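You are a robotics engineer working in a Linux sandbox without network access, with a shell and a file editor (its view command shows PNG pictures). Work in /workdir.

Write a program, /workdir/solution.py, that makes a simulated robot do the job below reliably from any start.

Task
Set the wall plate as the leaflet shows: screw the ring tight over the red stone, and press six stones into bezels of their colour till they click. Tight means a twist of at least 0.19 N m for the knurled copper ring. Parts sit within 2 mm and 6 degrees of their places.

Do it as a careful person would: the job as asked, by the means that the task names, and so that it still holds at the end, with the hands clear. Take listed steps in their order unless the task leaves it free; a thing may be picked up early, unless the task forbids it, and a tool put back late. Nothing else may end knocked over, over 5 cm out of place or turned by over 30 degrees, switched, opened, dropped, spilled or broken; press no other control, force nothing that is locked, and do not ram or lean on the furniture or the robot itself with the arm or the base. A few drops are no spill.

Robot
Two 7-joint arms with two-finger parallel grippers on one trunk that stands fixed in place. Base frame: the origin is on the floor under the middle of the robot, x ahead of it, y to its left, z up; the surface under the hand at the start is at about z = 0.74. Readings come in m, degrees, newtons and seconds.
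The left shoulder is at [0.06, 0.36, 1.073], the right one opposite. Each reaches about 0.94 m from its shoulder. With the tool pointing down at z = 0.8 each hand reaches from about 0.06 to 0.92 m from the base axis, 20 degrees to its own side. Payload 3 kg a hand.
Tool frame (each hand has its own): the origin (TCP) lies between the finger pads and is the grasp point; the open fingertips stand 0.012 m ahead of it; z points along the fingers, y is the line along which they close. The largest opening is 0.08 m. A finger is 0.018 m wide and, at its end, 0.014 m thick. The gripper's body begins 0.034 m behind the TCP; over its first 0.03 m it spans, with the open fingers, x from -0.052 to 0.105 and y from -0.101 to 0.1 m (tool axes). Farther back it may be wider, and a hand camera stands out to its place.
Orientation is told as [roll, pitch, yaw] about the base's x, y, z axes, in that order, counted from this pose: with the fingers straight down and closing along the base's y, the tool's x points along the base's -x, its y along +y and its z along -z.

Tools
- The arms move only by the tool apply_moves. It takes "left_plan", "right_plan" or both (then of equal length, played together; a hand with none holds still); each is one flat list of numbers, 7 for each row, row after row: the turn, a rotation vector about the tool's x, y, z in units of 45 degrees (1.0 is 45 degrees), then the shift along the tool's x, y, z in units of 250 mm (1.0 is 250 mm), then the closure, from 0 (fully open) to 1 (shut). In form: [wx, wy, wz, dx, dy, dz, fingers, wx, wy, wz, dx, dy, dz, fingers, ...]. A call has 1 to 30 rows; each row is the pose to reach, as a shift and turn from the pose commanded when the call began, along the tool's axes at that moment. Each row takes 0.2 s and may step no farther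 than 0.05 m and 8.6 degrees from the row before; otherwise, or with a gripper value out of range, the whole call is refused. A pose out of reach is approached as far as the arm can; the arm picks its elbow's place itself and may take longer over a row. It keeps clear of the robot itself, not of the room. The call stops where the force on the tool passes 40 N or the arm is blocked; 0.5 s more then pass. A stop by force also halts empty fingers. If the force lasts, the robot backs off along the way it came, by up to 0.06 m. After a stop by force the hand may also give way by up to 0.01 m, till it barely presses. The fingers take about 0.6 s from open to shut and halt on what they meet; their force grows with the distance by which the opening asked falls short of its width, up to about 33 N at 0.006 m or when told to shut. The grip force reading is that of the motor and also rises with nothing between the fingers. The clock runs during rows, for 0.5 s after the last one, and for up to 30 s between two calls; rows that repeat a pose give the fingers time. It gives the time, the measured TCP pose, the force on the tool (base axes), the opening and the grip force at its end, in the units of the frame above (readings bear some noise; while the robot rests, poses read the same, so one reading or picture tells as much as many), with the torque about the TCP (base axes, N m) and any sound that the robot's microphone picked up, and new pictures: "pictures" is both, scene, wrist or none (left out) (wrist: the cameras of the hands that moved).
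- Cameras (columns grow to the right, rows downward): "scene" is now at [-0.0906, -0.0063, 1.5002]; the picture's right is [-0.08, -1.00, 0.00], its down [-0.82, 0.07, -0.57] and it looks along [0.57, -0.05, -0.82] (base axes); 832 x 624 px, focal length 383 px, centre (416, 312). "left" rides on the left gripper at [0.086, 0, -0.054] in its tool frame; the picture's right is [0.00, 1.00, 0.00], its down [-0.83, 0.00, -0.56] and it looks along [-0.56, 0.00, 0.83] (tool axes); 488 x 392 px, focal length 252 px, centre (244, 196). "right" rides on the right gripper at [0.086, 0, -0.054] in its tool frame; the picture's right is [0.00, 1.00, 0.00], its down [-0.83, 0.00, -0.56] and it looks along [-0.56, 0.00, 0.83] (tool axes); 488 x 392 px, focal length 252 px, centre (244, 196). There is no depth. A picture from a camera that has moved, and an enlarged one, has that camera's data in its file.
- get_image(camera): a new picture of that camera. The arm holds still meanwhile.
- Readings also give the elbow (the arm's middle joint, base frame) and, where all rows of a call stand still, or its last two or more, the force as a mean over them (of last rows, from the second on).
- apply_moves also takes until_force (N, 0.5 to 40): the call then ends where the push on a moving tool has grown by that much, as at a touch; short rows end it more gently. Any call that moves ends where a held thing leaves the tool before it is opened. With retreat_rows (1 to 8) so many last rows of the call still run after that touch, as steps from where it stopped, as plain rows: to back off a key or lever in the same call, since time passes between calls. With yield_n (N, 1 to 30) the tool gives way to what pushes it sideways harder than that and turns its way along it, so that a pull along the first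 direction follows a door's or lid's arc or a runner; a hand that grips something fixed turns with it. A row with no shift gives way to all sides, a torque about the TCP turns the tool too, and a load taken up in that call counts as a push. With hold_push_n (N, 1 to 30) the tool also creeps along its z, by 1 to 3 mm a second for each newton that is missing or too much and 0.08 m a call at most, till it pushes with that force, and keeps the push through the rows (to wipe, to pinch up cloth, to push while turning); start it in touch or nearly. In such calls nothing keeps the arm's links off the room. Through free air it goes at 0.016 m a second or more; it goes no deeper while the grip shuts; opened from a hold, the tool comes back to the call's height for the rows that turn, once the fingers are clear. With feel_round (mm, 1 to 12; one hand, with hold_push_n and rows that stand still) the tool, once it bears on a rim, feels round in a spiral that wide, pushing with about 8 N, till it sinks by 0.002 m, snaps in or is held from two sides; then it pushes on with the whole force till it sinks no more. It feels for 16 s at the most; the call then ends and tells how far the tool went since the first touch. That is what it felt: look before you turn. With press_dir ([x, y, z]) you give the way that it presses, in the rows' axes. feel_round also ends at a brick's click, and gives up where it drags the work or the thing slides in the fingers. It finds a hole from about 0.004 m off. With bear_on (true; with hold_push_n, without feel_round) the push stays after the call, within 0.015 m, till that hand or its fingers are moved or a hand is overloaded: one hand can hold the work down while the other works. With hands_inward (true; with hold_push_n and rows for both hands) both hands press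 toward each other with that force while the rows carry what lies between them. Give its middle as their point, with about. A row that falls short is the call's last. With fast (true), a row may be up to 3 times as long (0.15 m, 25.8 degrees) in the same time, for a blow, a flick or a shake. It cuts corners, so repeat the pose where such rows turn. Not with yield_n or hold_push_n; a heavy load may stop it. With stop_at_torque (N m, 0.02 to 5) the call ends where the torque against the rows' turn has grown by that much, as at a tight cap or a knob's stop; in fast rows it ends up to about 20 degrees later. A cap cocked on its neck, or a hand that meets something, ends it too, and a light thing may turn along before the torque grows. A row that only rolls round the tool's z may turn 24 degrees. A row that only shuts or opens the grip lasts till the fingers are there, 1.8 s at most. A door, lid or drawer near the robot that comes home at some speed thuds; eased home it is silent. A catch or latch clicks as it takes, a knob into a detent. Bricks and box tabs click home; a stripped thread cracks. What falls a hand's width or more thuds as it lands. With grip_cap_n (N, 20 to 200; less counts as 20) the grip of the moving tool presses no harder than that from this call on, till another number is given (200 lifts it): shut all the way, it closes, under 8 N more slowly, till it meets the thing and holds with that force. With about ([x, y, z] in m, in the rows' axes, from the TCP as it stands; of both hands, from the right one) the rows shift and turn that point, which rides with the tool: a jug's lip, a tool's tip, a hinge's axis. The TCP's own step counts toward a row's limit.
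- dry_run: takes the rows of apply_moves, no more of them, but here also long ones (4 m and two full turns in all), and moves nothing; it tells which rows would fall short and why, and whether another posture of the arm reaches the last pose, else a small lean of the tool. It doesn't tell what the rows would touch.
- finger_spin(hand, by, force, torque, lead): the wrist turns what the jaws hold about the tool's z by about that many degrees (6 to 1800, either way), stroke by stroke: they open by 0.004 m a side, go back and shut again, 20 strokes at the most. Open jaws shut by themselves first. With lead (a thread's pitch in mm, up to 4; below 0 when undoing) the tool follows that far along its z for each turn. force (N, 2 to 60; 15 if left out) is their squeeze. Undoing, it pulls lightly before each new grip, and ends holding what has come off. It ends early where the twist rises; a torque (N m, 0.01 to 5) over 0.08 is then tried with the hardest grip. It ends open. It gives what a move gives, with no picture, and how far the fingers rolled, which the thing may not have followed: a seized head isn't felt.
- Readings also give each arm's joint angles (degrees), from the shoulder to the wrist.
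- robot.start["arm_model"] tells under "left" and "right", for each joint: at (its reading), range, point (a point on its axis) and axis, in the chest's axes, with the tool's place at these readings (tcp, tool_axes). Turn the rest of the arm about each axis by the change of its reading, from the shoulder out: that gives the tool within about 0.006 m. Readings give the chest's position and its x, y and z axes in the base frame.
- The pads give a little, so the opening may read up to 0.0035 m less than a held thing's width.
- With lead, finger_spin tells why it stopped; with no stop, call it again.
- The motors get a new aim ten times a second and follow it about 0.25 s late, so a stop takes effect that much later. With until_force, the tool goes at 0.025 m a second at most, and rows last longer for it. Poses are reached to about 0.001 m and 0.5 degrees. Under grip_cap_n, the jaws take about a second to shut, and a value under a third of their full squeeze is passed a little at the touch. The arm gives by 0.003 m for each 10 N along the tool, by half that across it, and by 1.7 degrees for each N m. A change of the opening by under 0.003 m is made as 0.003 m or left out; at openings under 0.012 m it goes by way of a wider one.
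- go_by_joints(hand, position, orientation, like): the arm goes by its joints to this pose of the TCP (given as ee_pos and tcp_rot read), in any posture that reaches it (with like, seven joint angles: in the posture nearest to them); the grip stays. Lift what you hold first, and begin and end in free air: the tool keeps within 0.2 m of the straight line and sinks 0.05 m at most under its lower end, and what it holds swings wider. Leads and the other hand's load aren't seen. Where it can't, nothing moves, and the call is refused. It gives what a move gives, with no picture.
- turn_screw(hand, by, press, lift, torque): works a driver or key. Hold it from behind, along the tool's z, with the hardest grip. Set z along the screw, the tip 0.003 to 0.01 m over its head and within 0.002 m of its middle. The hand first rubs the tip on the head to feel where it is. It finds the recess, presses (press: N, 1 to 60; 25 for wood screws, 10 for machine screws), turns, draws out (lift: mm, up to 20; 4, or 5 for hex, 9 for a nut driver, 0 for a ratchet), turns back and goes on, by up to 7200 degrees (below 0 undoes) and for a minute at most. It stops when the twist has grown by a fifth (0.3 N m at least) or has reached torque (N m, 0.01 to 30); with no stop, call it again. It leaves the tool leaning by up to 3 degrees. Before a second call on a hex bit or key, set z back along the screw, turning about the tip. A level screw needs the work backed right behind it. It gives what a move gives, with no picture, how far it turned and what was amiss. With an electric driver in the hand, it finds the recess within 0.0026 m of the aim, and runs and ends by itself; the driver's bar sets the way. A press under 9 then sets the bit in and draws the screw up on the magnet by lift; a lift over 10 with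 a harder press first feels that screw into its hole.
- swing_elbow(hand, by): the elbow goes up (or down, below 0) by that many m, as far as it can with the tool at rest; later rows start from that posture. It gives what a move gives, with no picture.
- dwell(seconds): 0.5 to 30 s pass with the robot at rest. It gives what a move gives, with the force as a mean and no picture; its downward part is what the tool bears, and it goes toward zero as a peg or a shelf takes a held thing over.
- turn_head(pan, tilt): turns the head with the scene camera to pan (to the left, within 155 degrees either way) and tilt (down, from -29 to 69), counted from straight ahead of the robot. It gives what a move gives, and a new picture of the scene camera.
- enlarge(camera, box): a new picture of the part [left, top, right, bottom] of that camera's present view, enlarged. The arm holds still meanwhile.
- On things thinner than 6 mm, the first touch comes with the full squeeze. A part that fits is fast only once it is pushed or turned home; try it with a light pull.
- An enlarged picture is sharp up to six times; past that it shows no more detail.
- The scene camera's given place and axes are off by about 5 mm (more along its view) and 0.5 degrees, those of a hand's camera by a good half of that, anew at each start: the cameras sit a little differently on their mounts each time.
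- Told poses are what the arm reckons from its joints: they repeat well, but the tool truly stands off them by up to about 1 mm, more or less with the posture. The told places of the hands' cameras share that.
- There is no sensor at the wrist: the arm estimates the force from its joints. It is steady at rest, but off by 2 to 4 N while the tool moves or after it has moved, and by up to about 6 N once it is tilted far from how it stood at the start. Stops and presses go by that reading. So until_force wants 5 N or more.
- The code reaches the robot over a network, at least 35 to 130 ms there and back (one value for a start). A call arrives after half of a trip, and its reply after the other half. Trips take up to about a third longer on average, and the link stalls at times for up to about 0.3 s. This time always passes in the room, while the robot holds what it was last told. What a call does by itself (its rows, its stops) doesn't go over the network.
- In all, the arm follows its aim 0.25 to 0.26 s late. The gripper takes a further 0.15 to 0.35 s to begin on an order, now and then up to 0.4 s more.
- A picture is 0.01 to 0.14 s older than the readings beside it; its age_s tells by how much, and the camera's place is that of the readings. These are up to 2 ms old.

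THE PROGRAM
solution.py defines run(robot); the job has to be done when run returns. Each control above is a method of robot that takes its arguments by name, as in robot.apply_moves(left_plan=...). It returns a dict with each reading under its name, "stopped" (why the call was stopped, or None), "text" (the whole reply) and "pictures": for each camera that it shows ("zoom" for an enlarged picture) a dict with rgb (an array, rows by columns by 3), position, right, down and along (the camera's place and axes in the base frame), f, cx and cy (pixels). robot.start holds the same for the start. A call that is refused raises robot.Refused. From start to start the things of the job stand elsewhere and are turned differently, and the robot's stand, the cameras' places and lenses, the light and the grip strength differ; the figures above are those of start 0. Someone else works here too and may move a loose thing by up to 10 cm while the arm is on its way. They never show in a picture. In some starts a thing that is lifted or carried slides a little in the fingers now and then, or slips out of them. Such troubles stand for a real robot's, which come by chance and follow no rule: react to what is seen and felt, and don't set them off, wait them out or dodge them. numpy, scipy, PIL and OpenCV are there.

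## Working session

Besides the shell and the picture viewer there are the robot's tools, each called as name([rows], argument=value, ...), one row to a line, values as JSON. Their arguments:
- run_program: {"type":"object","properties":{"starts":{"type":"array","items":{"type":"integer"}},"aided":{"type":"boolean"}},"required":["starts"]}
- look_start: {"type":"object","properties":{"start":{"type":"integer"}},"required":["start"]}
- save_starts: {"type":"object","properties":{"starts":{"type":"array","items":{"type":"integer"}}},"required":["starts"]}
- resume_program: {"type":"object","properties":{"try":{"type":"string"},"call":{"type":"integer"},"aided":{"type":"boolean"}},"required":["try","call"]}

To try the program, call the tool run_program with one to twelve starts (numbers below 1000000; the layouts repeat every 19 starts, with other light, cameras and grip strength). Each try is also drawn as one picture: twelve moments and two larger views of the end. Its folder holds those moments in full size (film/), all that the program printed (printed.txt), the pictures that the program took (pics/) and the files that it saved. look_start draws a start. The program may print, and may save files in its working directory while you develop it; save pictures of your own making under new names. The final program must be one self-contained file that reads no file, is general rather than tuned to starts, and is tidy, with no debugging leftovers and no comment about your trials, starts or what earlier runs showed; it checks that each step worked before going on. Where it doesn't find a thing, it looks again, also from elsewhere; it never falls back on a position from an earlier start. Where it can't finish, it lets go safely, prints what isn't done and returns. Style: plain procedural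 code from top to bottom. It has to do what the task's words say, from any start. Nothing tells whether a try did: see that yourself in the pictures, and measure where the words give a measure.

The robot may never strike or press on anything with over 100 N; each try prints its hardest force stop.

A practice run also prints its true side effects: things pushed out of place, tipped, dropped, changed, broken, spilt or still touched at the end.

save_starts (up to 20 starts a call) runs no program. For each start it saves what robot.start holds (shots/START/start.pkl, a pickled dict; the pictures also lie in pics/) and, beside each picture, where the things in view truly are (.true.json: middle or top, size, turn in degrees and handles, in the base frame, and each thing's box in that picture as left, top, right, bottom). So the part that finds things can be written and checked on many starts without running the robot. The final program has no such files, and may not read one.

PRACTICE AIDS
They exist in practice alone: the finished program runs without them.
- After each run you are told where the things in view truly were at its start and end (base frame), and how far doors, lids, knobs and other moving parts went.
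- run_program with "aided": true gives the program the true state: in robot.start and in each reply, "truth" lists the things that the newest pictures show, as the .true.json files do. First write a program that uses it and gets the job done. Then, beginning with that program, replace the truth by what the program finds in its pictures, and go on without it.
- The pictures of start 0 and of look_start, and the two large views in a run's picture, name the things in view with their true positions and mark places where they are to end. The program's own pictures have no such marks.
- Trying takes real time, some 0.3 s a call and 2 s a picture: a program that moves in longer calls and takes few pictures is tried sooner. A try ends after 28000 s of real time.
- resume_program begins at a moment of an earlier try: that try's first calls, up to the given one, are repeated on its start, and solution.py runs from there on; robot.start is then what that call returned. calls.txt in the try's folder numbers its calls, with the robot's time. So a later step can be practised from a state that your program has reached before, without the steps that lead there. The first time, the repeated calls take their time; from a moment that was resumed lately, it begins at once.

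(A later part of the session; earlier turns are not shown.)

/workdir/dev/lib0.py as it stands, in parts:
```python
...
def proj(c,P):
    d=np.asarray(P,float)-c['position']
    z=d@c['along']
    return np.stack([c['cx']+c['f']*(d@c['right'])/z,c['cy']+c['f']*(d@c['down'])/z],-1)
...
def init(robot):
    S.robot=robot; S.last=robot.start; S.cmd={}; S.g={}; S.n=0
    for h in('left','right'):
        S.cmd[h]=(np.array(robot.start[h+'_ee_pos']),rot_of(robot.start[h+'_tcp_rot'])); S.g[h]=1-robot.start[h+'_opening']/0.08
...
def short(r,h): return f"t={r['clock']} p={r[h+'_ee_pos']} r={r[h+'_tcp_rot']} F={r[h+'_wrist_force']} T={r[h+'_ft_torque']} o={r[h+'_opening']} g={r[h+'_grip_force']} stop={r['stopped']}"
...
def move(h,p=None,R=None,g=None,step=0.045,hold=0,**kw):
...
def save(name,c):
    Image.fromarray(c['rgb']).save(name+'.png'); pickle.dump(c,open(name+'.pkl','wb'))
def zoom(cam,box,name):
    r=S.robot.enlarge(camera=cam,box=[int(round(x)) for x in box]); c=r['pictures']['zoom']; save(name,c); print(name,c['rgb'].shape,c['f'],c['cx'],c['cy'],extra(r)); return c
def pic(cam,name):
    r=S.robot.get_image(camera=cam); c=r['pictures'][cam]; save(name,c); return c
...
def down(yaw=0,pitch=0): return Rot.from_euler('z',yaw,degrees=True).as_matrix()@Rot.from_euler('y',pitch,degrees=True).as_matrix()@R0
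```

run_program(starts=[0], aided=true)

```text
start 0: the program ran to its end; ended at 12 s after 18 calls; force stops 0; side effects: none; picture: runs/002_start0/film.png
truly, at the start (base frame, m): engraved wall plate middle [0.511, -0.102, 0.748], turned -84.0 degrees; large red stone middle [0.372, 0.069, 0.752], turned 44.0 degrees; teal stone middle [0.287, -0.076, 0.749], turned -89.0 degrees; blue stone middle [0.389, -0.123, 0.749], turned 11.0 degrees; green stone middle [0.55, 0.125, 0.749], turned -24.0 degrees; teal stone middle [0.385, -0.18, 0.749], turned 104.0 degrees; blue stone middle [0.464, 0.066, 0.749], turned 170.0 degrees; green stone middle [0.436, -0.286, 0.749], turned 160.0 degrees; knurled copper ring middle [0.378, -0.007, 0.746], turned -168.0 degrees; brown mailer right lid wing middle [0.542, 0.251, 0.741], turned to 0.0 degrees (shut 90.0, open 0.0); round brass pill case middle [0.61, 0.14, 0.749], turned -90.0 degrees; brown mailer right back ear middle [0.46, 0.243, 0.741], turned to 0.0 degrees (shut 90.0, open 0.0); yellow stone middle [0.485, -0.255, 0.749], turned -90.0 degrees; brown mailer lid middle [0.542, 0.345, 0.741], turned to -0.0 degrees (shut 90.0, open 0.0); brown mailer tuck flap middle [0.619, 0.345, 0.741], turned to -0.0 degrees (shut 90.0, open 0.0); wall plate leaflet middle [0.758, -0.071, 0.873], turned -92.0 degrees
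truly, at the end (base frame, m): engraved wall plate middle [0.511, -0.102, 0.748], turned -84.0 degrees; large red stone middle [0.372, 0.069, 0.752], turned 44.0 degrees; teal stone middle [0.287, -0.076, 0.749], turned -89.0 degrees; blue stone middle [0.389, -0.123, 0.749], turned 11.0 degrees; green stone middle [0.55, 0.125, 0.749], turned -24.0 degrees; teal stone middle [0.385, -0.18, 0.749], turned 104.0 degrees; blue stone middle [0.464, 0.066, 0.749], turned 170.0 degrees; green stone middle [0.436, -0.286, 0.749], turned 160.0 degrees; knurled copper ring middle [0.378, -0.007, 0.746], turned -168.0 degrees; white stone middle [0.555, 0.015, 0.749], turned -90.0 degrees; wall plate leaflet middle [0.758, -0.071, 0.873], turned -92.0 degrees; yellow stone middle [0.485, -0.255, 0.749], turned -90.0 degrees; round brass pill case middle [0.61, 0.14, 0.749], turned -90.0 degrees; brown mailer back wall middle [0.462, 0.345, 0.741], turned to -0.0 degrees (shut 90.0, open 0.0); brown mailer left back ear middle [0.46, 0.448, 0.741], turned to 0.0 degrees (shut 90.0, open 0.0); brown mailer middle [0.38, 0.345, 0.741], turned -90.0 degrees
truly, parts that move: brown mailer right lid wing turns from 90 (shut) to 0 (open) degrees: 0 at the start, 0 to 0 on the way, 0 at the end; brown mailer right back ear turns from 90 (shut) to 0 (open) degrees: 0 at the start, 0 to 0 on the way, 0 at the end; brown mailer lid turns from 90 (shut) to 0 (open) degrees: -0 at the start, -0 to -0 on the way, -0 at the end; brown mailer tuck flap turns from 90 (shut) to 0 (open) degrees: -0 at the start, -0 to -0 on the way, -0 at the end; brown mailer back wall turns from 90 (shut) to 0 (open) degrees: -0 at the start, -0 to -0 on the way, -0 at the end; brown mailer left back ear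 turns from 90 (shut) to 0 (open) degrees: 0 at the start, 0 to 0 on the way, 0 at the end; brown mailer left outer wall turns from 90 (shut) to 0 (open) degrees: -0 at the start, -0 to -0 on the way, -0 at the end; brown mailer left lid wing turns from 90 (shut) to 0 (open) degrees: 0 at the start, 0 to 0 on the way, 0 at the end
, 'foot_top_z': [0.74, 0.759]}, {'name': 'blue stone', 'centre': [0.464, 0.066, 0.749], 'size': [0.02, 0.02, 0.019], 'yaw': 170.0, 'tilt': 0, 'foot_top_z': [0.74, 0.759]}, {'name': 'green stone', 'centre': [0.436, -0.286, 0.749], 'size': [0.02, 0.02, 0.019], 'yaw': 160.0, 'tilt': 0, 'foot_top_z': [0.74, 0.759]}, {'name': 'knurled copper ring', 'centre': [0.378, -0.007, 0.746], 'size': [0.042, 0.041, 0.012], 'yaw': -168.0, 'tilt': 0, 'foot_top_z': [0.74, 0.752]}, {'name': 'brown mailer right lid wing', 'centre': [0.542, 0.251, 0.741], 'handles': [[0.552, 0.229, 0.741]], 'moves': 'turns', 'axis': [-1.0, 0.0, 0.0], 'pivot': [0.541, 0.273, 0.741], 'now': 0.0, 'shut_open
move right [ 0.45 -0.38  1.05] t=1.6 p=[0.4493, -0.3798, 1.0499] r=[0.1, -0.2, 0.1] F=[-0.2, -0.1, -0.2] T=[0.13, -0.01, -0.04] o=0.08 g=0.1 stop=None right joints allow a turn about the tool's z of: [170.0, -250.0]
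move left [0.45 0.38 1.05] t=3.1 p=[0.4501, 0.3803, 1.0496] r=[-0.2, 0.0, 0.0] F=[2.1, -2.8, -0.2] T=[0.16, 0.23, 0.11] o=0.08 g=0.1 stop=None left joints allow a turn about the tool's z of: [250.0, -170.0]
leaf (624, 832, 3) 1732.1 431.8 913.4 4.52 times; it has an f, cx and cy of its own
leaf1 (624, 832, 3) 3541.1 795.0 1740.3 9.24 times; it has an f, cx and cy of its own
leaf2 (624, 832, 3) 3354.8 96.3 1665.1 8.76 times; it has an f, cx and cy of its own
leaf3 (624, 832, 3) 3541.1 795.0 1231.8 9.24 times; it has an f, cx and cy of its own
leaf4 (624, 832, 3) 3354.8 96.3 1183.4 8.76 times; it has an f, cx and cy of its own
plate (624, 832, 3) 3187.0 257.9 557.4 8.32 times; it has an f, cx and cy of its own
all (624, 832, 3) 1448.6 363.1 319.6 3.78 times; it has an f, cx and cy of its own
move right [ 0.5   -0.102  0.87 ] t=8.2 p=[0.5001, -0.1019, 0.8708] r=[-0.2, 0.1, 0.0] F=[-0.7, -2.7, -0.5] T=[0.28, -0.35, -0.11] o=0.08 g=0.1 stop=None right joints allow a turn about the tool's z of: [90.0, -280.0]
r1z (392, 488, 3) 426.7 244.0 332.1 1.69 times; it has an f, cx and cy of its own
move right [0.37 0.03 0.81] t=10.1 p=[0.3701, 0.03, 0.8096] r=[0.2, -0.2, -0.1] F=[-0.2, -1.3, 0.8] T=[0.21, -0.25, 0.06] o=0.08 g=0.1 stop=None right joints allow a turn about the tool's z of: [110.0, -300.0]
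r2z (392, 488, 3) 426.7 244.0 282.4 1.69 times; it has an f, cx and cy of its own
move right [ 0.55 -0.07  0.92] t=12.3 p=[0.5505, -0.0699, 0.92] r=[0.2, -30.0, -0.1] F=[-2.9, -1.7, 1.0] T=[0.15, -0.15, -0.08] o=0.08 g=0.0 stop=None right joints allow a turn about the tool's z of: [130.0, -290.0]
```

```bash
cd /workdir; ls -R runs/002_start0 | head -70; cat runs/002_start0/calls.txt
```

```text
runs/002_start0:
all.pkl
all.png
calls.txt
film
film.png
leaf.pkl
leaf.png
leaf1.pkl
leaf1.png
leaf2.pkl
leaf2.png
leaf3.pkl
leaf3.png
leaf4.pkl
leaf4.png
pics
plate.pkl
plate.png
printed.txt
r1.pkl
r1.png
r1z.pkl
r1z.png
r2.pkl
r2.png
r2z.pkl
r2z.png
r3.pkl
r3.png
scene.pkl
scene.png
solution.py

runs/002_start0/film:
00_0s.png
01_0s.png
02_3s.png
03_3s.png
04_3s.png
05_3s.png
06_8s.png
07_8s.png
08_8s.png
09_8s.png
10_12s.png
11_12s.png

runs/002_start0/pics:
000_left.json
000_left.png
000_right.json
000_right.png
000_scene.json
000_scene.png
003_scene.json
003_scene.png
004_zoom.json
004_zoom.png
005_zoom.json
005_zoom.png
006_zoom.json
006_zoom.png
007_zoom.json
007_zoom.png
008_zoom.json
008_zoom.png
009_zoom.json
009_zoom.png
010_zoom.json
1 1.6 s apply_moves
2 3.1 s apply_moves
3 3.1 s get_image
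4 3.6 s enlarge
5 3.9 s enlarge
6 4.3 s enlarge
7 4.6 s enlarge
8 5.0 s enlarge
9 5.3 s enlarge
10 5.7 s enlarge
11 8.2 s apply_moves
12 8.2 s get_image
13 8.4 s enlarge
14 10.1 s apply_moves
15 10.2 s get_image
16 10.3 s enlarge
17 12.3 s apply_moves
18 12.3 s get_image
```

View /workdir/runs/002_start0/leaf.png

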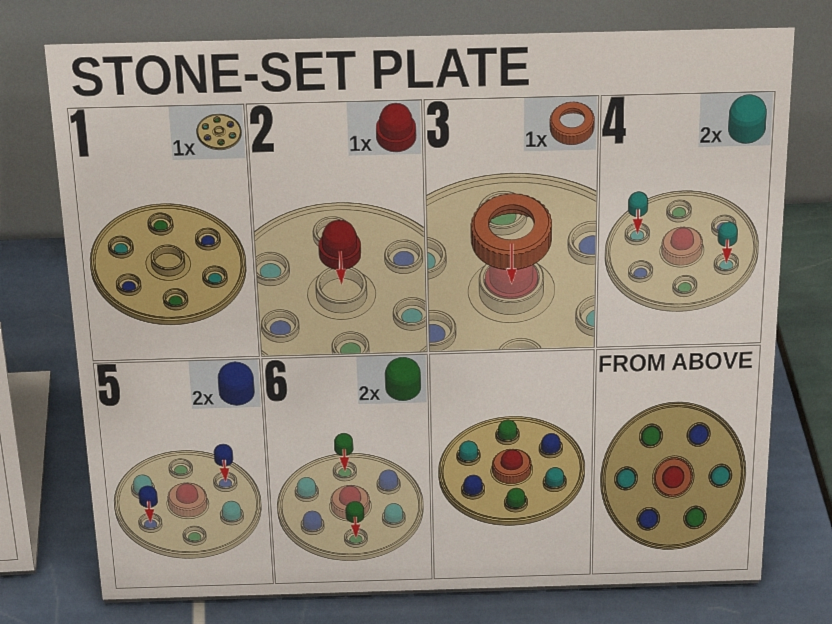

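View /workdir/runs/002_start0/plate.png

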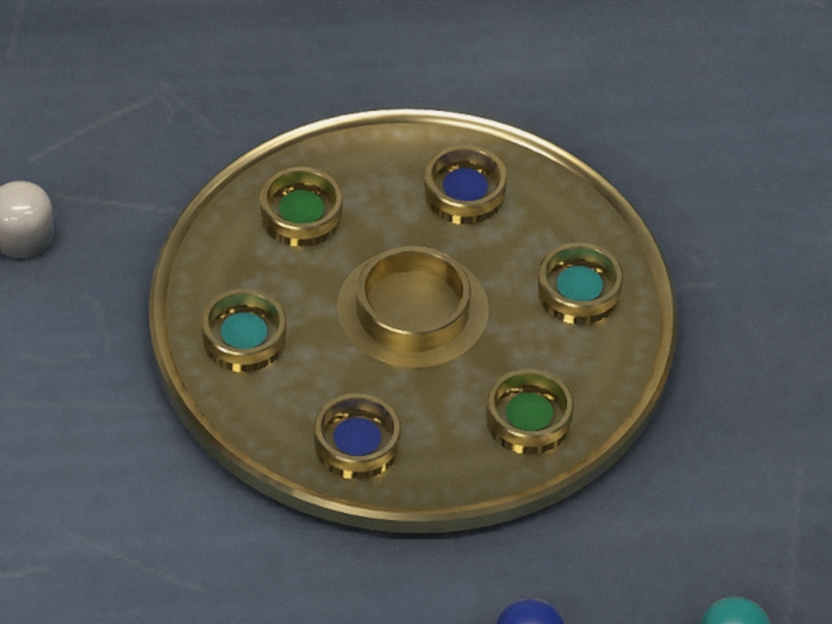

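View /workdir/runs/002_start0/all.png

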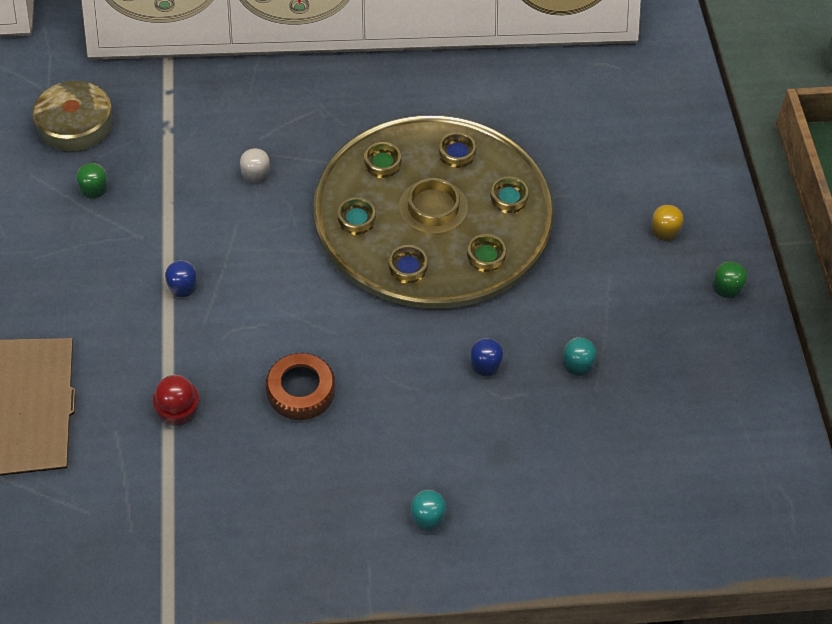

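```bash
cd /workdir; cat > dev/mont.py <<'EOF'
import sys,numpy as np
from PIL import Image
out=sys.argv[1]; cols=int(sys.argv[2]); sc=float(sys.argv[3])
ims=[Image.open(f).convert('RGB') for f in sys.argv[4:]]
ims=[i.resize((int(i.width*sc),int(i.height*sc)),Image.LANCZOS) for i in ims]
w=max(i.width for i in ims);h=max(i.height for i in ims)
rows=(len(ims)+cols-1)//cols
M=Image.new('RGB',(w*cols,h*rows))
for k,i in enumerate(ims): M.paste(i,(k%cols*w,k//cols*h))
M.save(out)
EOF
cd runs/002_start0; python3 ../../dev/mont.py ../../v/a.png 2 1.5 r1.png r1z.png r2.png r2z.png
```

```text
(no output)
```

View /workdir/v/a.png

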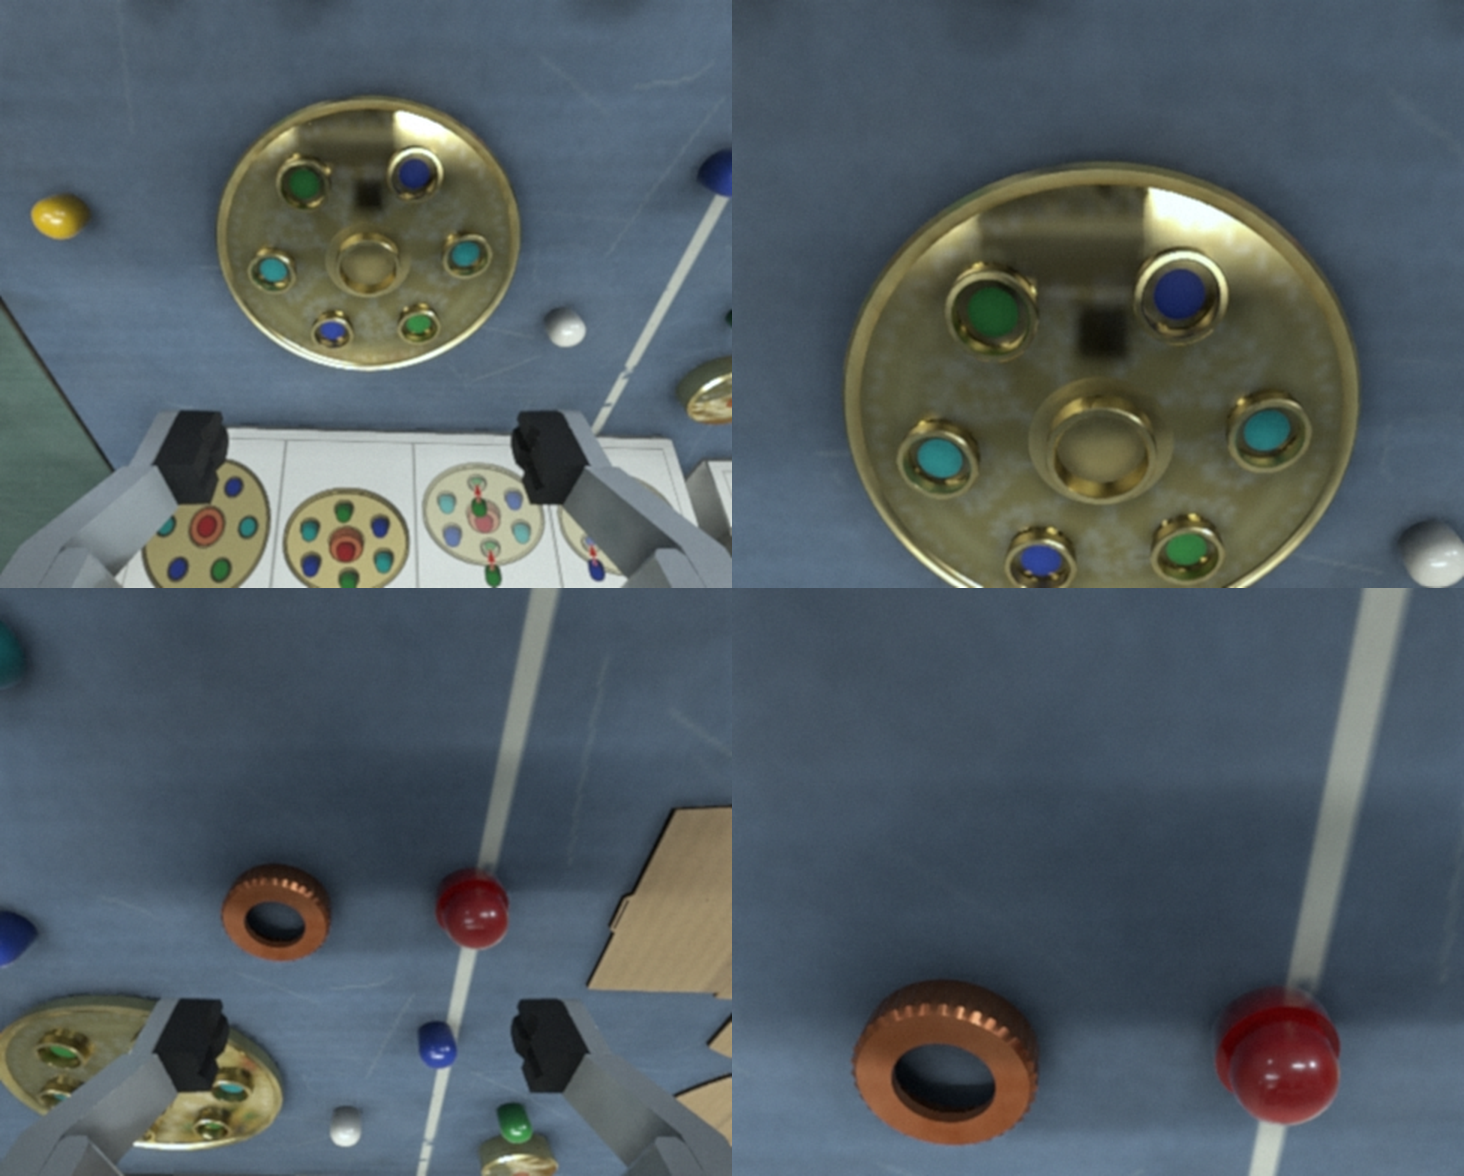

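```bash
cd /workdir; cat dev/lib0.py - > solution.py <<'EOF'
def zat(cam,c,P,half,name):
    u,v=proj(c,P); return zoom(cam,[u-half*1.245,v-half,u+half*1.245,v+half],name)
def run(robot):
    init(robot)
    move('left',[0.45,0.38,1.05],down())
    move('right',[0.30,-0.2,0.85],down())
    move('right',[0.30,-0.13,0.765],down(),g=0)
    c=pic('right','a')
    zat('right',c,[0.389,-0.123,0.749],33,'blue')
    zat('right',c,[0.378,-0.007,0.746],40,'ring')
    move('right',[0.30,-0.13,0.80],down())
    move('right',[0.29,0.03,0.80],down())
    move('right',[0.29,0.03,0.765],down())
    c=pic('right','b')
    zat('right',c,[0.372,0.069,0.752],36,'red')
    zat('right',c,[0.378,-0.007,0.746],40,'ring2')
    move('right',[0.29,0.03,0.80],down())
    move('right',[0.44,-0.10,0.80],down())
    move('right',[0.44,-0.10,0.78],down())
    c=pic('right','c')
    zat('right',c,[0.511,-0.102,0.752],40,'sock')
    zat('right',c,[0.464,-0.081,0.752],40,'bez')
    zat('right',c,[0.44,-0.102,0.745],40,'rim')
    move('right',[0.44,-0.10,0.80],down(),g=1,hold=4)
    for name,p in (('table',[0.42,-0.05]),('socketrim',[0.511,-0.102]),('bezel',[0.464,-0.081]),('plate',[0.454,-0.108])):
        move('right',p+[0.775],down())
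        r=move('right',p+[0.745],down(),step=0.002,until_force=5)
        print(name,short(r,'right'))
        move('right',p+[0.78],down())
    move('right',[0.44,-0.10,0.88],down())
    c=pic('right','d')
EOF
```

```text
(no output)
```

run_program(starts=[0])

```text
start 0: the program crashed; ended at 7 s after 6 calls; force stops 1, the hardest at 40 N; side effects: sp stone0 is still touched; picture: runs/003_start0/film.png
truly, at the start (base frame, m): engraved wall plate middle [0.511, -0.102, 0.748], turned -84.0 degrees; large red stone middle [0.372, 0.069, 0.752], turned 44.0 degrees; teal stone middle [0.287, -0.076, 0.749], turned -89.0 degrees; blue stone middle [0.389, -0.123, 0.749], turned 11.0 degrees; green stone middle [0.55, 0.125, 0.749], turned -24.0 degrees; teal stone middle [0.385, -0.18, 0.749], turned 104.0 degrees; blue stone middle [0.464, 0.066, 0.749], turned 170.0 degrees; green stone middle [0.436, -0.286, 0.749], turned 160.0 degrees; knurled copper ring middle [0.378, -0.007, 0.746], turned -168.0 degrees; brown mailer right lid wing middle [0.542, 0.251, 0.741], turned to 0.0 degrees (shut 90.0, open 0.0); round brass pill case middle [0.61, 0.14, 0.749], turned -90.0 degrees; brown mailer right back ear middle [0.46, 0.243, 0.741], turned to 0.0 degrees (shut 90.0, open 0.0); yellow stone middle [0.485, -0.255, 0.749], turned -90.0 degrees; brown mailer lid middle [0.542, 0.345, 0.741], turned to -0.0 degrees (shut 90.0, open 0.0); brown mailer tuck flap middle [0.619, 0.345, 0.741], turned to -0.0 degrees (shut 90.0, open 0.0); wall plate leaflet middle [0.758, -0.071, 0.873], turned -92.0 degrees
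truly, at the end (base frame, m): engraved wall plate middle [0.511, -0.102, 0.748], turned -84.0 degrees; large red stone middle [0.372, 0.069, 0.752], turned 44.0 degrees; teal stone middle [0.287, -0.074, 0.749], turned -88.0 degrees; blue stone middle [0.389, -0.123, 0.749], turned 11.0 degrees; green stone middle [0.55, 0.125, 0.749], turned -24.0 degrees; teal stone middle [0.385, -0.18, 0.749], turned 104.0 degrees; blue stone middle [0.464, 0.066, 0.749], turned 170.0 degrees; knurled copper ring middle [0.378, -0.007, 0.746], turned -168.0 degrees; white stone middle [0.555, 0.015, 0.749], turned -90.0 degrees; brown mailer right inner wall middle [0.38, 0.164, 0.741], turned to -0.0 degrees (shut 90.0, open 0.0); brown mailer back wall middle [0.462, 0.345, 0.741], turned to -0.0 degrees (shut 90.0, open 0.0); brown mailer left back ear middle [0.46, 0.448, 0.741], turned to 0.0 degrees (shut 90.0, open 0.0); brown mailer middle [0.38, 0.345, 0.741], turned -90.0 degrees; brown mailer lid middle [0.542, 0.345, 0.741], turned to -0.0 degrees (shut 90.0, open 0.0); brown mailer left outer wall middle [0.38, 0.459, 0.741], turned to -0.0 degrees (shut 90.0, open 0.0); brown mailer left lid wing middle [0.542, 0.439, 0.741], turned to 0.0 degrees (shut 90.0, open 0.0)
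truly, parts that move: brown mailer right lid wing turns from 90 (shut) to 0 (open) degrees: 0 at the start, 0 to 0 on the way, 0 at the end; brown mailer right back ear turns from 90 (shut) to 0 (open) degrees: 0 at the start, 0 to 0 on the way, 0 at the end; brown mailer lid turns from 90 (shut) to 0 (open) degrees: -0 at the start, -0 to -0 on the way, -0 at the end; brown mailer tuck flap turns from 90 (shut) to 0 (open) degrees: -0 at the start, -0 to -0 on the way, -0 at the end; brown mailer back wall turns from 90 (shut) to 0 (open) degrees: -0 at the start, -0 to -0 on the way, -0 at the end; brown mailer left back ear turns from 90 (shut) to 0 (open) degrees: 0 at the start, 0 to 0 on the way, 0 at the end; brown mailer left outer wall turns from 90 (shut) to 0 (open) degrees: -0 at the start, -0 to -0 on the way, -0 at the end; brown mailer left lid wing turns from 90 (shut) to 0 (open) degrees: 0 at the start, 0 to 0 on the way, 0 at the end
move left [0.45 0.38 1.05] t=1.6 p=[0.45, 0.3799, 1.0494] r=[-0.2, -0.1, 0.0] F=[2.6, -2.1, 0.1] T=[0.01, 0.2, 0.06] o=0.08 g=0.1 stop=None left joints allow a turn about the tool's z of: [250.0, -170.0]
move right [ 0.3  -0.2   0.85] t=4.6 p=[0.3004, -0.2001, 0.85] r=[0.1, 0.0, -0.1] F=[-1.8, -0.7, -0.5] T=[0.18, -0.28, -0.07] o=0.08 g=0.1 stop=None right joints allow a turn about the tool's z of: [130.0, -210.0]
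move right [ 0.3   -0.13   0.765] t=6.7 p=[0.2984, -0.1327, 0.7697] r=[0.5, 0.0, 0.0] F=[-1.7, -2.8, 5.4] T=[0.42, -0.12, 0.02] o=0.0797 g=0.1 stop=stopped in row 3 (right hand): the force on the tool passed its limit at 40 N (the readings are from after the stop); the commanded pose is now the measured one right joints allow a turn about the tool's z of: [120.0, -310.0] | stops so far: 1, the hardest at 40 N | stopped in row 3 (right hand): the force on the tool passed its limit at 40 N (the readings are from after the stop); the commanded pose is now the measured one
blue (392, 488, 3) 1495.6 154.9 -766.2 5.94 times; it has an f, cx and cy of its own
Traceback (most recent call last):
  File "solution.py", line 52, in run
    zat('right',c,[0.378,-0.007,0.746],40,'ring')
    ~~~^^^^^^^^^^^^^^^^^^^^^^^^^^^^^^^^^^^^^^^^^^
  File "solution.py", line 44, in zat
    u,v=proj(c,P); return zoom(cam,[u-half*1.245,v-half,u+half*1.245,v+half],name)
                          ~~~~^^^^^^^^^^^^^^^^^^^^^^^^^^^^^^^^^^^^^^^^^^^^^^^^^^^^
  File "solution.py", line 38, in zoom
    r=S.robot.enlarge(camera=cam,box=[int(round(x)) for x in box]); c=r['pictures']['zoom']; save(name,c); print(name,c['rgb'].shape,c['f'],c['cx'],c['cy'],extra(r)); return c
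Refused: 494 is not a number from 0 to 488
```

```bash
cd /workdir; cat >> dev/lib0.py <<'EOF'
def zat(cam,c,P,half,name):
    u,v=proj(c,P); H,W=c['rgb'].shape[:2]; hw=half*W/H
    u=np.clip(u,hw,W-hw); v=np.clip(v,half,H-half)
    return zoom(cam,[u-hw,v-half,u+hw,v+half],name)
EOF
cat dev/lib0.py - > solution.py <<'EOF'
def run(robot):
    init(robot)
    move('left',[0.45,0.38,1.05],down())
    move('right',[0.33,-0.123,0.85],down(),g=1)
    move('right',[0.33,-0.14,0.76],down())
    c=pic('right','a')
    zat('right',c,[0.389,-0.123,0.749],33,'blue')
    move('right',[0.33,-0.14,0.80],down())
    move('right',[0.32,0.03,0.80],down())
    move('right',[0.32,0.03,0.76],down())
    c=pic('right','b')
    zat('right',c,[0.372,0.069,0.752],36,'red')
    zat('right',c,[0.378,-0.007,0.746],44,'ring')
    move('right',[0.32,0.03,0.80],down())
    move('right',[0.45,-0.10,0.80],down(),g=0)
    move('right',[0.45,-0.10,0.78],down())
    c=pic('right','c')
    zat('right',c,[0.511,-0.102,0.752],40,'sock')
    zat('right',c,[0.464,-0.081,0.752],40,'bez')
    zat('right',c,[0.44,-0.102,0.745],40,'rim')
    move('right',[0.44,-0.10,0.80],down(),g=1,hold=4)
    for name,p in (('table',[0.42,-0.05]),('socketrim',[0.511,-0.102]),('bezel',[0.464,-0.081]),('plate',[0.454,-0.108])):
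        move('right',p+[0.775],down())
        r=move('right',p+[0.745],down(),step=0.002,until_force=5)
        print(name,short(r,'right'))
        move('right',p+[0.78],down())
    move('right',[0.44,-0.10,0.88],down())
    c=pic('right','d')
EOF
```

```text
(no output)
```

run_program(starts=[0])

```text
start 0: the program ran to its end; ended at 32 s after 33 calls; force stops 0; side effects: none; picture: runs/004_start0/film.png
truly, at the start (base frame, m): engraved wall plate middle [0.511, -0.102, 0.748], turned -84.0 degrees; large red stone middle [0.372, 0.069, 0.752], turned 44.0 degrees; teal stone middle [0.287, -0.076, 0.749], turned -89.0 degrees; blue stone middle [0.389, -0.123, 0.749], turned 11.0 degrees; green stone middle [0.55, 0.125, 0.749], turned -24.0 degrees; teal stone middle [0.385, -0.18, 0.749], turned 104.0 degrees; blue stone middle [0.464, 0.066, 0.749], turned 170.0 degrees; green stone middle [0.436, -0.286, 0.749], turned 160.0 degrees; knurled copper ring middle [0.378, -0.007, 0.746], turned -168.0 degrees; brown mailer right lid wing middle [0.542, 0.251, 0.741], turned to 0.0 degrees (shut 90.0, open 0.0); round brass pill case middle [0.61, 0.14, 0.749], turned -90.0 degrees; brown mailer right back ear middle [0.46, 0.243, 0.741], turned to 0.0 degrees (shut 90.0, open 0.0); yellow stone middle [0.485, -0.255, 0.749], turned -90.0 degrees; brown mailer lid middle [0.542, 0.345, 0.741], turned to -0.0 degrees (shut 90.0, open 0.0); brown mailer tuck flap middle [0.619, 0.345, 0.741], turned to -0.0 degrees (shut 90.0, open 0.0); wall plate leaflet middle [0.758, -0.071, 0.873], turned -92.0 degrees
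truly, at the end (base frame, m): engraved wall plate middle [0.511, -0.102, 0.748], turned -84.0 degrees; large red stone middle [0.372, 0.069, 0.752], turned 44.0 degrees; teal stone middle [0.287, -0.076, 0.749], turned -89.0 degrees; blue stone middle [0.389, -0.123, 0.749], turned 11.0 degrees; green stone middle [0.55, 0.125, 0.749], turned -24.0 degrees; teal stone middle [0.385, -0.18, 0.749], turned 104.0 degrees; blue stone middle [0.464, 0.066, 0.749], turned 170.0 degrees; green stone middle [0.436, -0.286, 0.749], turned 160.0 degrees; knurled copper ring middle [0.378, -0.007, 0.746], turned -168.0 degrees; yellow stone middle [0.485, -0.255, 0.749], turned -90.0 degrees; white stone middle [0.555, 0.015, 0.749], turned -90.0 degrees; brown mailer right inner wall middle [0.38, 0.164, 0.741], turned to -0.0 degrees (shut 90.0, open 0.0); brown mailer back wall middle [0.462, 0.345, 0.741], turned to -0.0 degrees (shut 90.0, open 0.0); brown mailer left back ear middle [0.46, 0.448, 0.741], turned to 0.0 degrees (shut 90.0, open 0.0); wall plate leaflet middle [0.758, -0.071, 0.873], turned -92.0 degrees; brown mailer middle [0.38, 0.345, 0.741], turned -90.0 degrees
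truly, parts that move: brown mailer right lid wing turns from 90 (shut) to 0 (open) degrees: 0 at the start, 0 to 0 on the way, 0 at the end; brown mailer right back ear turns from 90 (shut) to 0 (open) degrees: 0 at the start, 0 to 0 on the way, 0 at the end; brown mailer lid turns from 90 (shut) to 0 (open) degrees: -0 at the start, -0 to -0 on the way, -0 at the end; brown mailer tuck flap turns from 90 (shut) to 0 (open) degrees: -0 at the start, -0 to -0 on the way, -0 at the end; brown mailer back wall turns from 90 (shut) to 0 (open) degrees: -0 at the start, -0 to -0 on the way, -0 at the end; brown mailer left back ear turns from 90 (shut) to 0 (open) degrees: 0 at the start, 0 to 0 on the way, 0 at the end; brown mailer left outer wall turns from 90 (shut) to 0 (open) degrees: -0 at the start, -0 to -0 on the way, -0 at the end; brown mailer left lid wing turns from 90 (shut) to 0 (open) degrees: 0 at the start, 0 to 0 on the way, 0 at the end
 [ 0.464 -0.081  0.745] t=25.5 p=[0.4636, -0.0811, 0.7644] r=[0.2, 0.1, 0.0] F=[-0.1, 0.0, 1.1] T=[0.01, -0.09, 0.26] o=0.0 g=25.5 stop=stopped in row 8 (right hand): the force on the tool changed by as much as was asked; the commanded pose now lies on the row's line, as far along as the tool got right joints allow a turn about the tool's z of: [130.0, -290.0] | stopped in row 8 (right hand): the force on the tool changed by as much as was asked; the commanded pose now lies on the row's line, as far along as the tool got
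bezel t=25.5 p=[0.4636, -0.0811, 0.7644] r=[0.2, 0.1, 0.0] F=[-0.1, 0.0, 1.1] T=[0.01, -0.09, 0.26] o=0.0 g=25.5 stop=stopped in row 8 (right hand): the force on the tool changed by as much as was asked; the commanded pose now lies on the row's line, as far along as the tool got
move right [ 0.464 -0.081  0.78 ] t=26.2 p=[0.4645, -0.0802, 0.7797] r=[-0.2, 0.1, 0.0] F=[-0.2, -0.4, 0.6] T=[0.16, -0.04, -0.03] o=0.0 g=25.8 stop=None right joints allow a turn about the tool's z of: [130.0, -290.0]
move right [ 0.454 -0.108  0.775] t=27.0 p=[0.4537, -0.1081, 0.7756] r=[0.3, 0.0, 0.1] F=[-0.4, -2.0, -0.4] T=[0.33, -0.01, -0.04] o=0.0 g=25.8 stop=None right joints allow a turn about the tool's z of: [130.0, -290.0]
move right [ 0.454 -0.108  0.745] t=29.7 p=[0.4541, -0.1083, 0.7595] r=[0.2, 0.1, 0.1] F=[-1.6, -1.9, 0.3] T=[0.25, -0.2, -0.04] o=0.0 g=26.0 stop=stopped in row 11 (right hand): the force on the tool changed by as much as was asked; the commanded pose now lies on the row's line, as far along as the tool got right joints allow a turn about the tool's z of: [130.0, -290.0] | stopped in row 11 (right hand): the force on the tool changed by as much as was asked; the commanded pose now lies on the row's line, as far along as the tool got
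plate t=29.7 p=[0.4541, -0.1083, 0.7595] r=[0.2, 0.1, 0.1] F=[-1.6, -1.9, 0.3] T=[0.25, -0.2, -0.04] o=0.0 g=26.0 stop=stopped in row 11 (right hand): the force on the tool changed by as much as was asked; the commanded pose now lies on the row's line, as far along as the tool got
move right [ 0.454 -0.108  0.78 ] t=30.4 p=[0.4538, -0.1089, 0.7802] r=[-0.4, 0.1, 0.1] F=[-1.1, -1.6, -1.7] T=[0.23, -0.1, 0.01] o=0.0 g=26.0 stop=None right joints allow a turn about the tool's z of: [130.0, -290.0]
move right [ 0.44 -0.1   0.88] t=31.5 p=[0.4389, -0.0998, 0.8794] r=[-0.2, -0.2, 0.0] F=[0.2, -0.9, 0.8] T=[0.14, -0.07, -0.08] o=0.0 g=26.0 stop=None right joints allow a turn about the tool's z of: [80.0, -250.0]
```

```bash
cd /workdir/runs/004_start0; grep -E '^(table|socketrim|bezel|plate)' printed.txt | cut -c1-130; python3 ../../dev/mont.py ../../v/a.png 3 1.1 blue.png red.png ring.png sock.png bez.png rim.png a.png c.png d.png
```

```text
table t=18.2 p=[0.4201, -0.0493, 0.7522] r=[0.3, 0.0, 0.0] F=[-1.8, -2.3, 0.8] T=[0.29, -0.29, 0.11] o=0.0 g=25.2 stop=stopped in 
socketrim t=21.7 p=[0.5108, -0.1018, 0.7685] r=[0.2, 0.1, 0.0] F=[-2.6, -2.0, 0.0] T=[0.33, -0.3, 0.0] o=0.0 g=26.2 stop=stopped i
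bezel t=25.5 p=[0.4636, -0.0811, 0.7644] r=[0.2, 0.1, 0.0] F=[-0.1, 0.0, 1.1] T=[0.01, -0.09, 0.26] o=0.0 g=25.5 stop=stopped in r
plate t=29.7 p=[0.4541, -0.1083, 0.7595] r=[0.2, 0.1, 0.1] F=[-1.6, -1.9, 0.3] T=[0.25, -0.2, -0.04] o=0.0 g=26.0 stop=stopped in 
```

View /workdir/v/a.png

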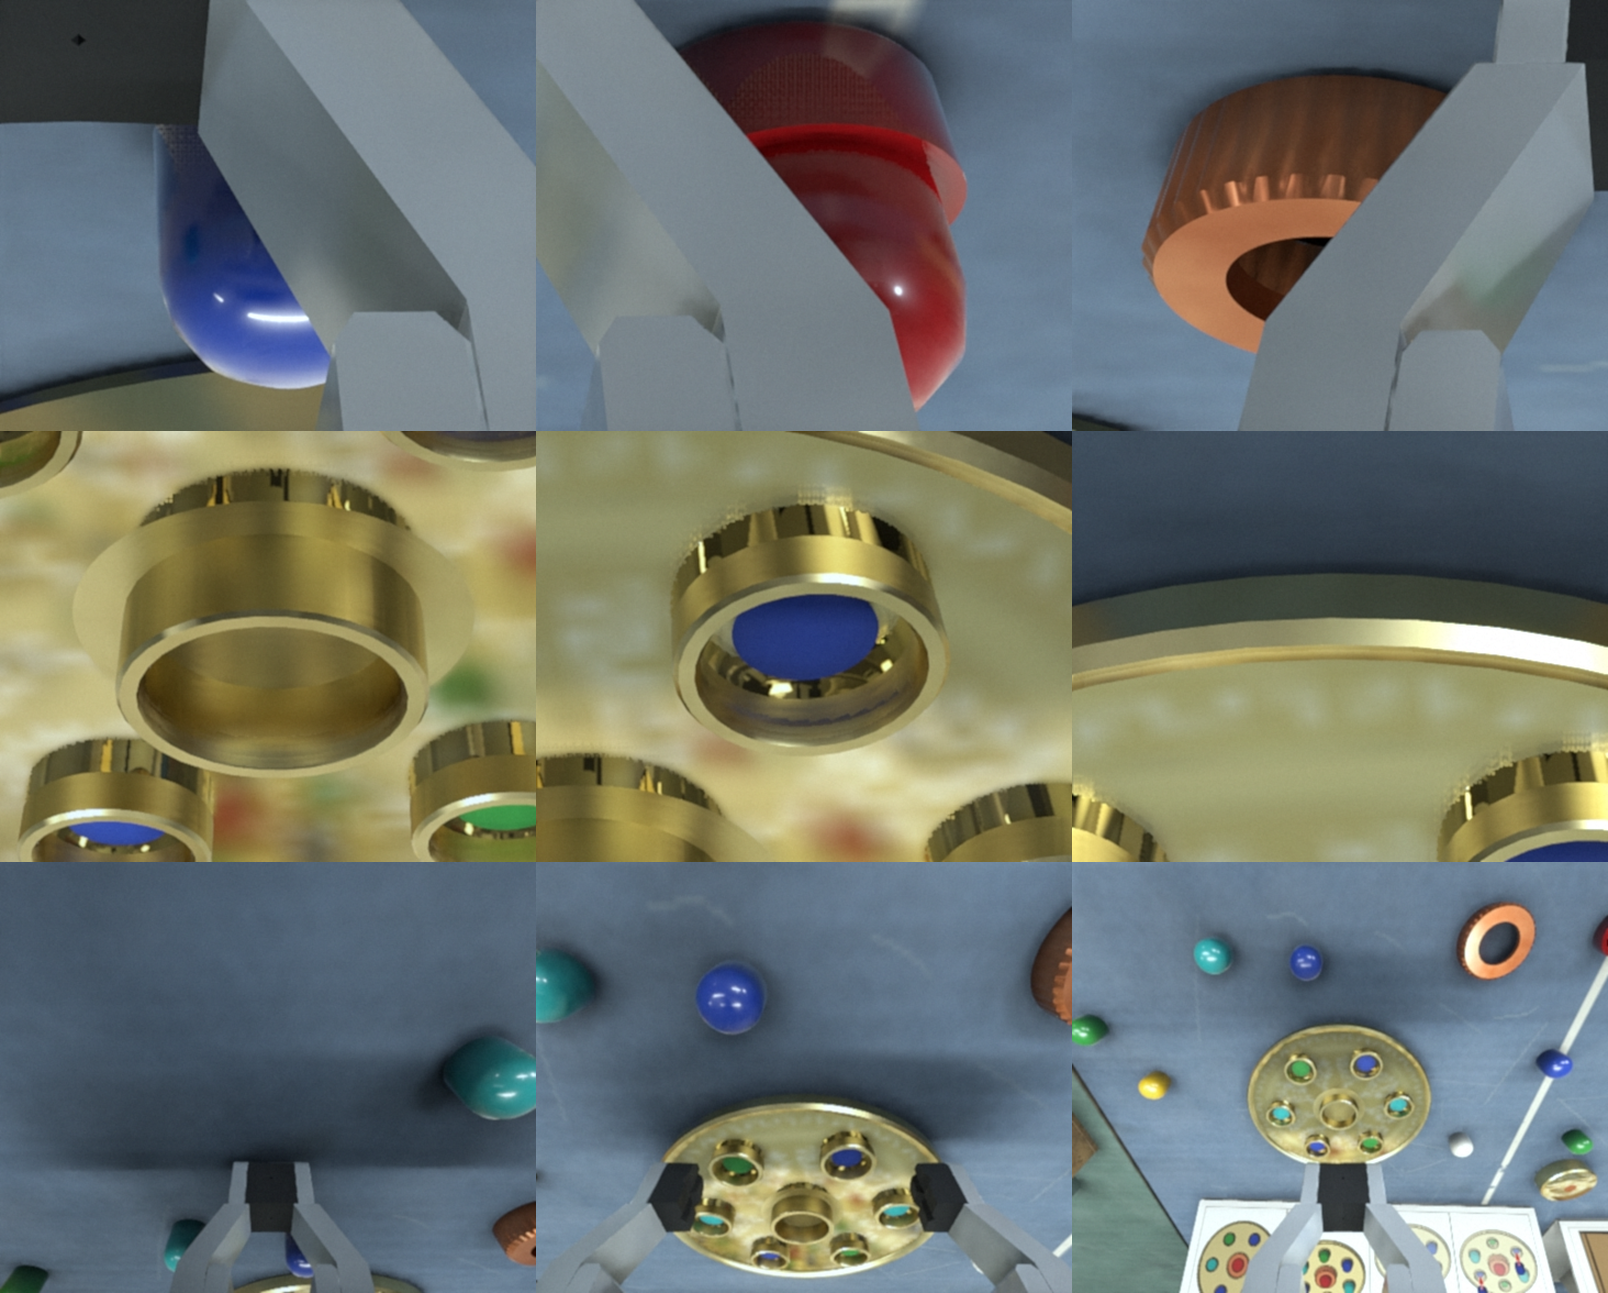

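```bash
cd /workdir; python3 -c "
import sys; sys.path.insert(0,'dev')
from lib0 import *
ims=[]
for i in range(19):
    s=pickle.load(open(f'shots/{i}/start.pkl','rb')); c=s['pictures']['scene']
    t=json.load(open(f'shots/{i}/pics/000_scene.true.json'))['things']
    u,v=proj(c,t[0]['centre']).astype(int)
    ims.append(c['rgb'][v-150:v+130,u-190:u+190])
ims.append(ims[-1]*0)
Image.fromarray(np.vstack([np.hstack(ims[4*k:4*k+4]) for k in range(5)])).save('v/a.png')
"
```

```text
(no output)
```

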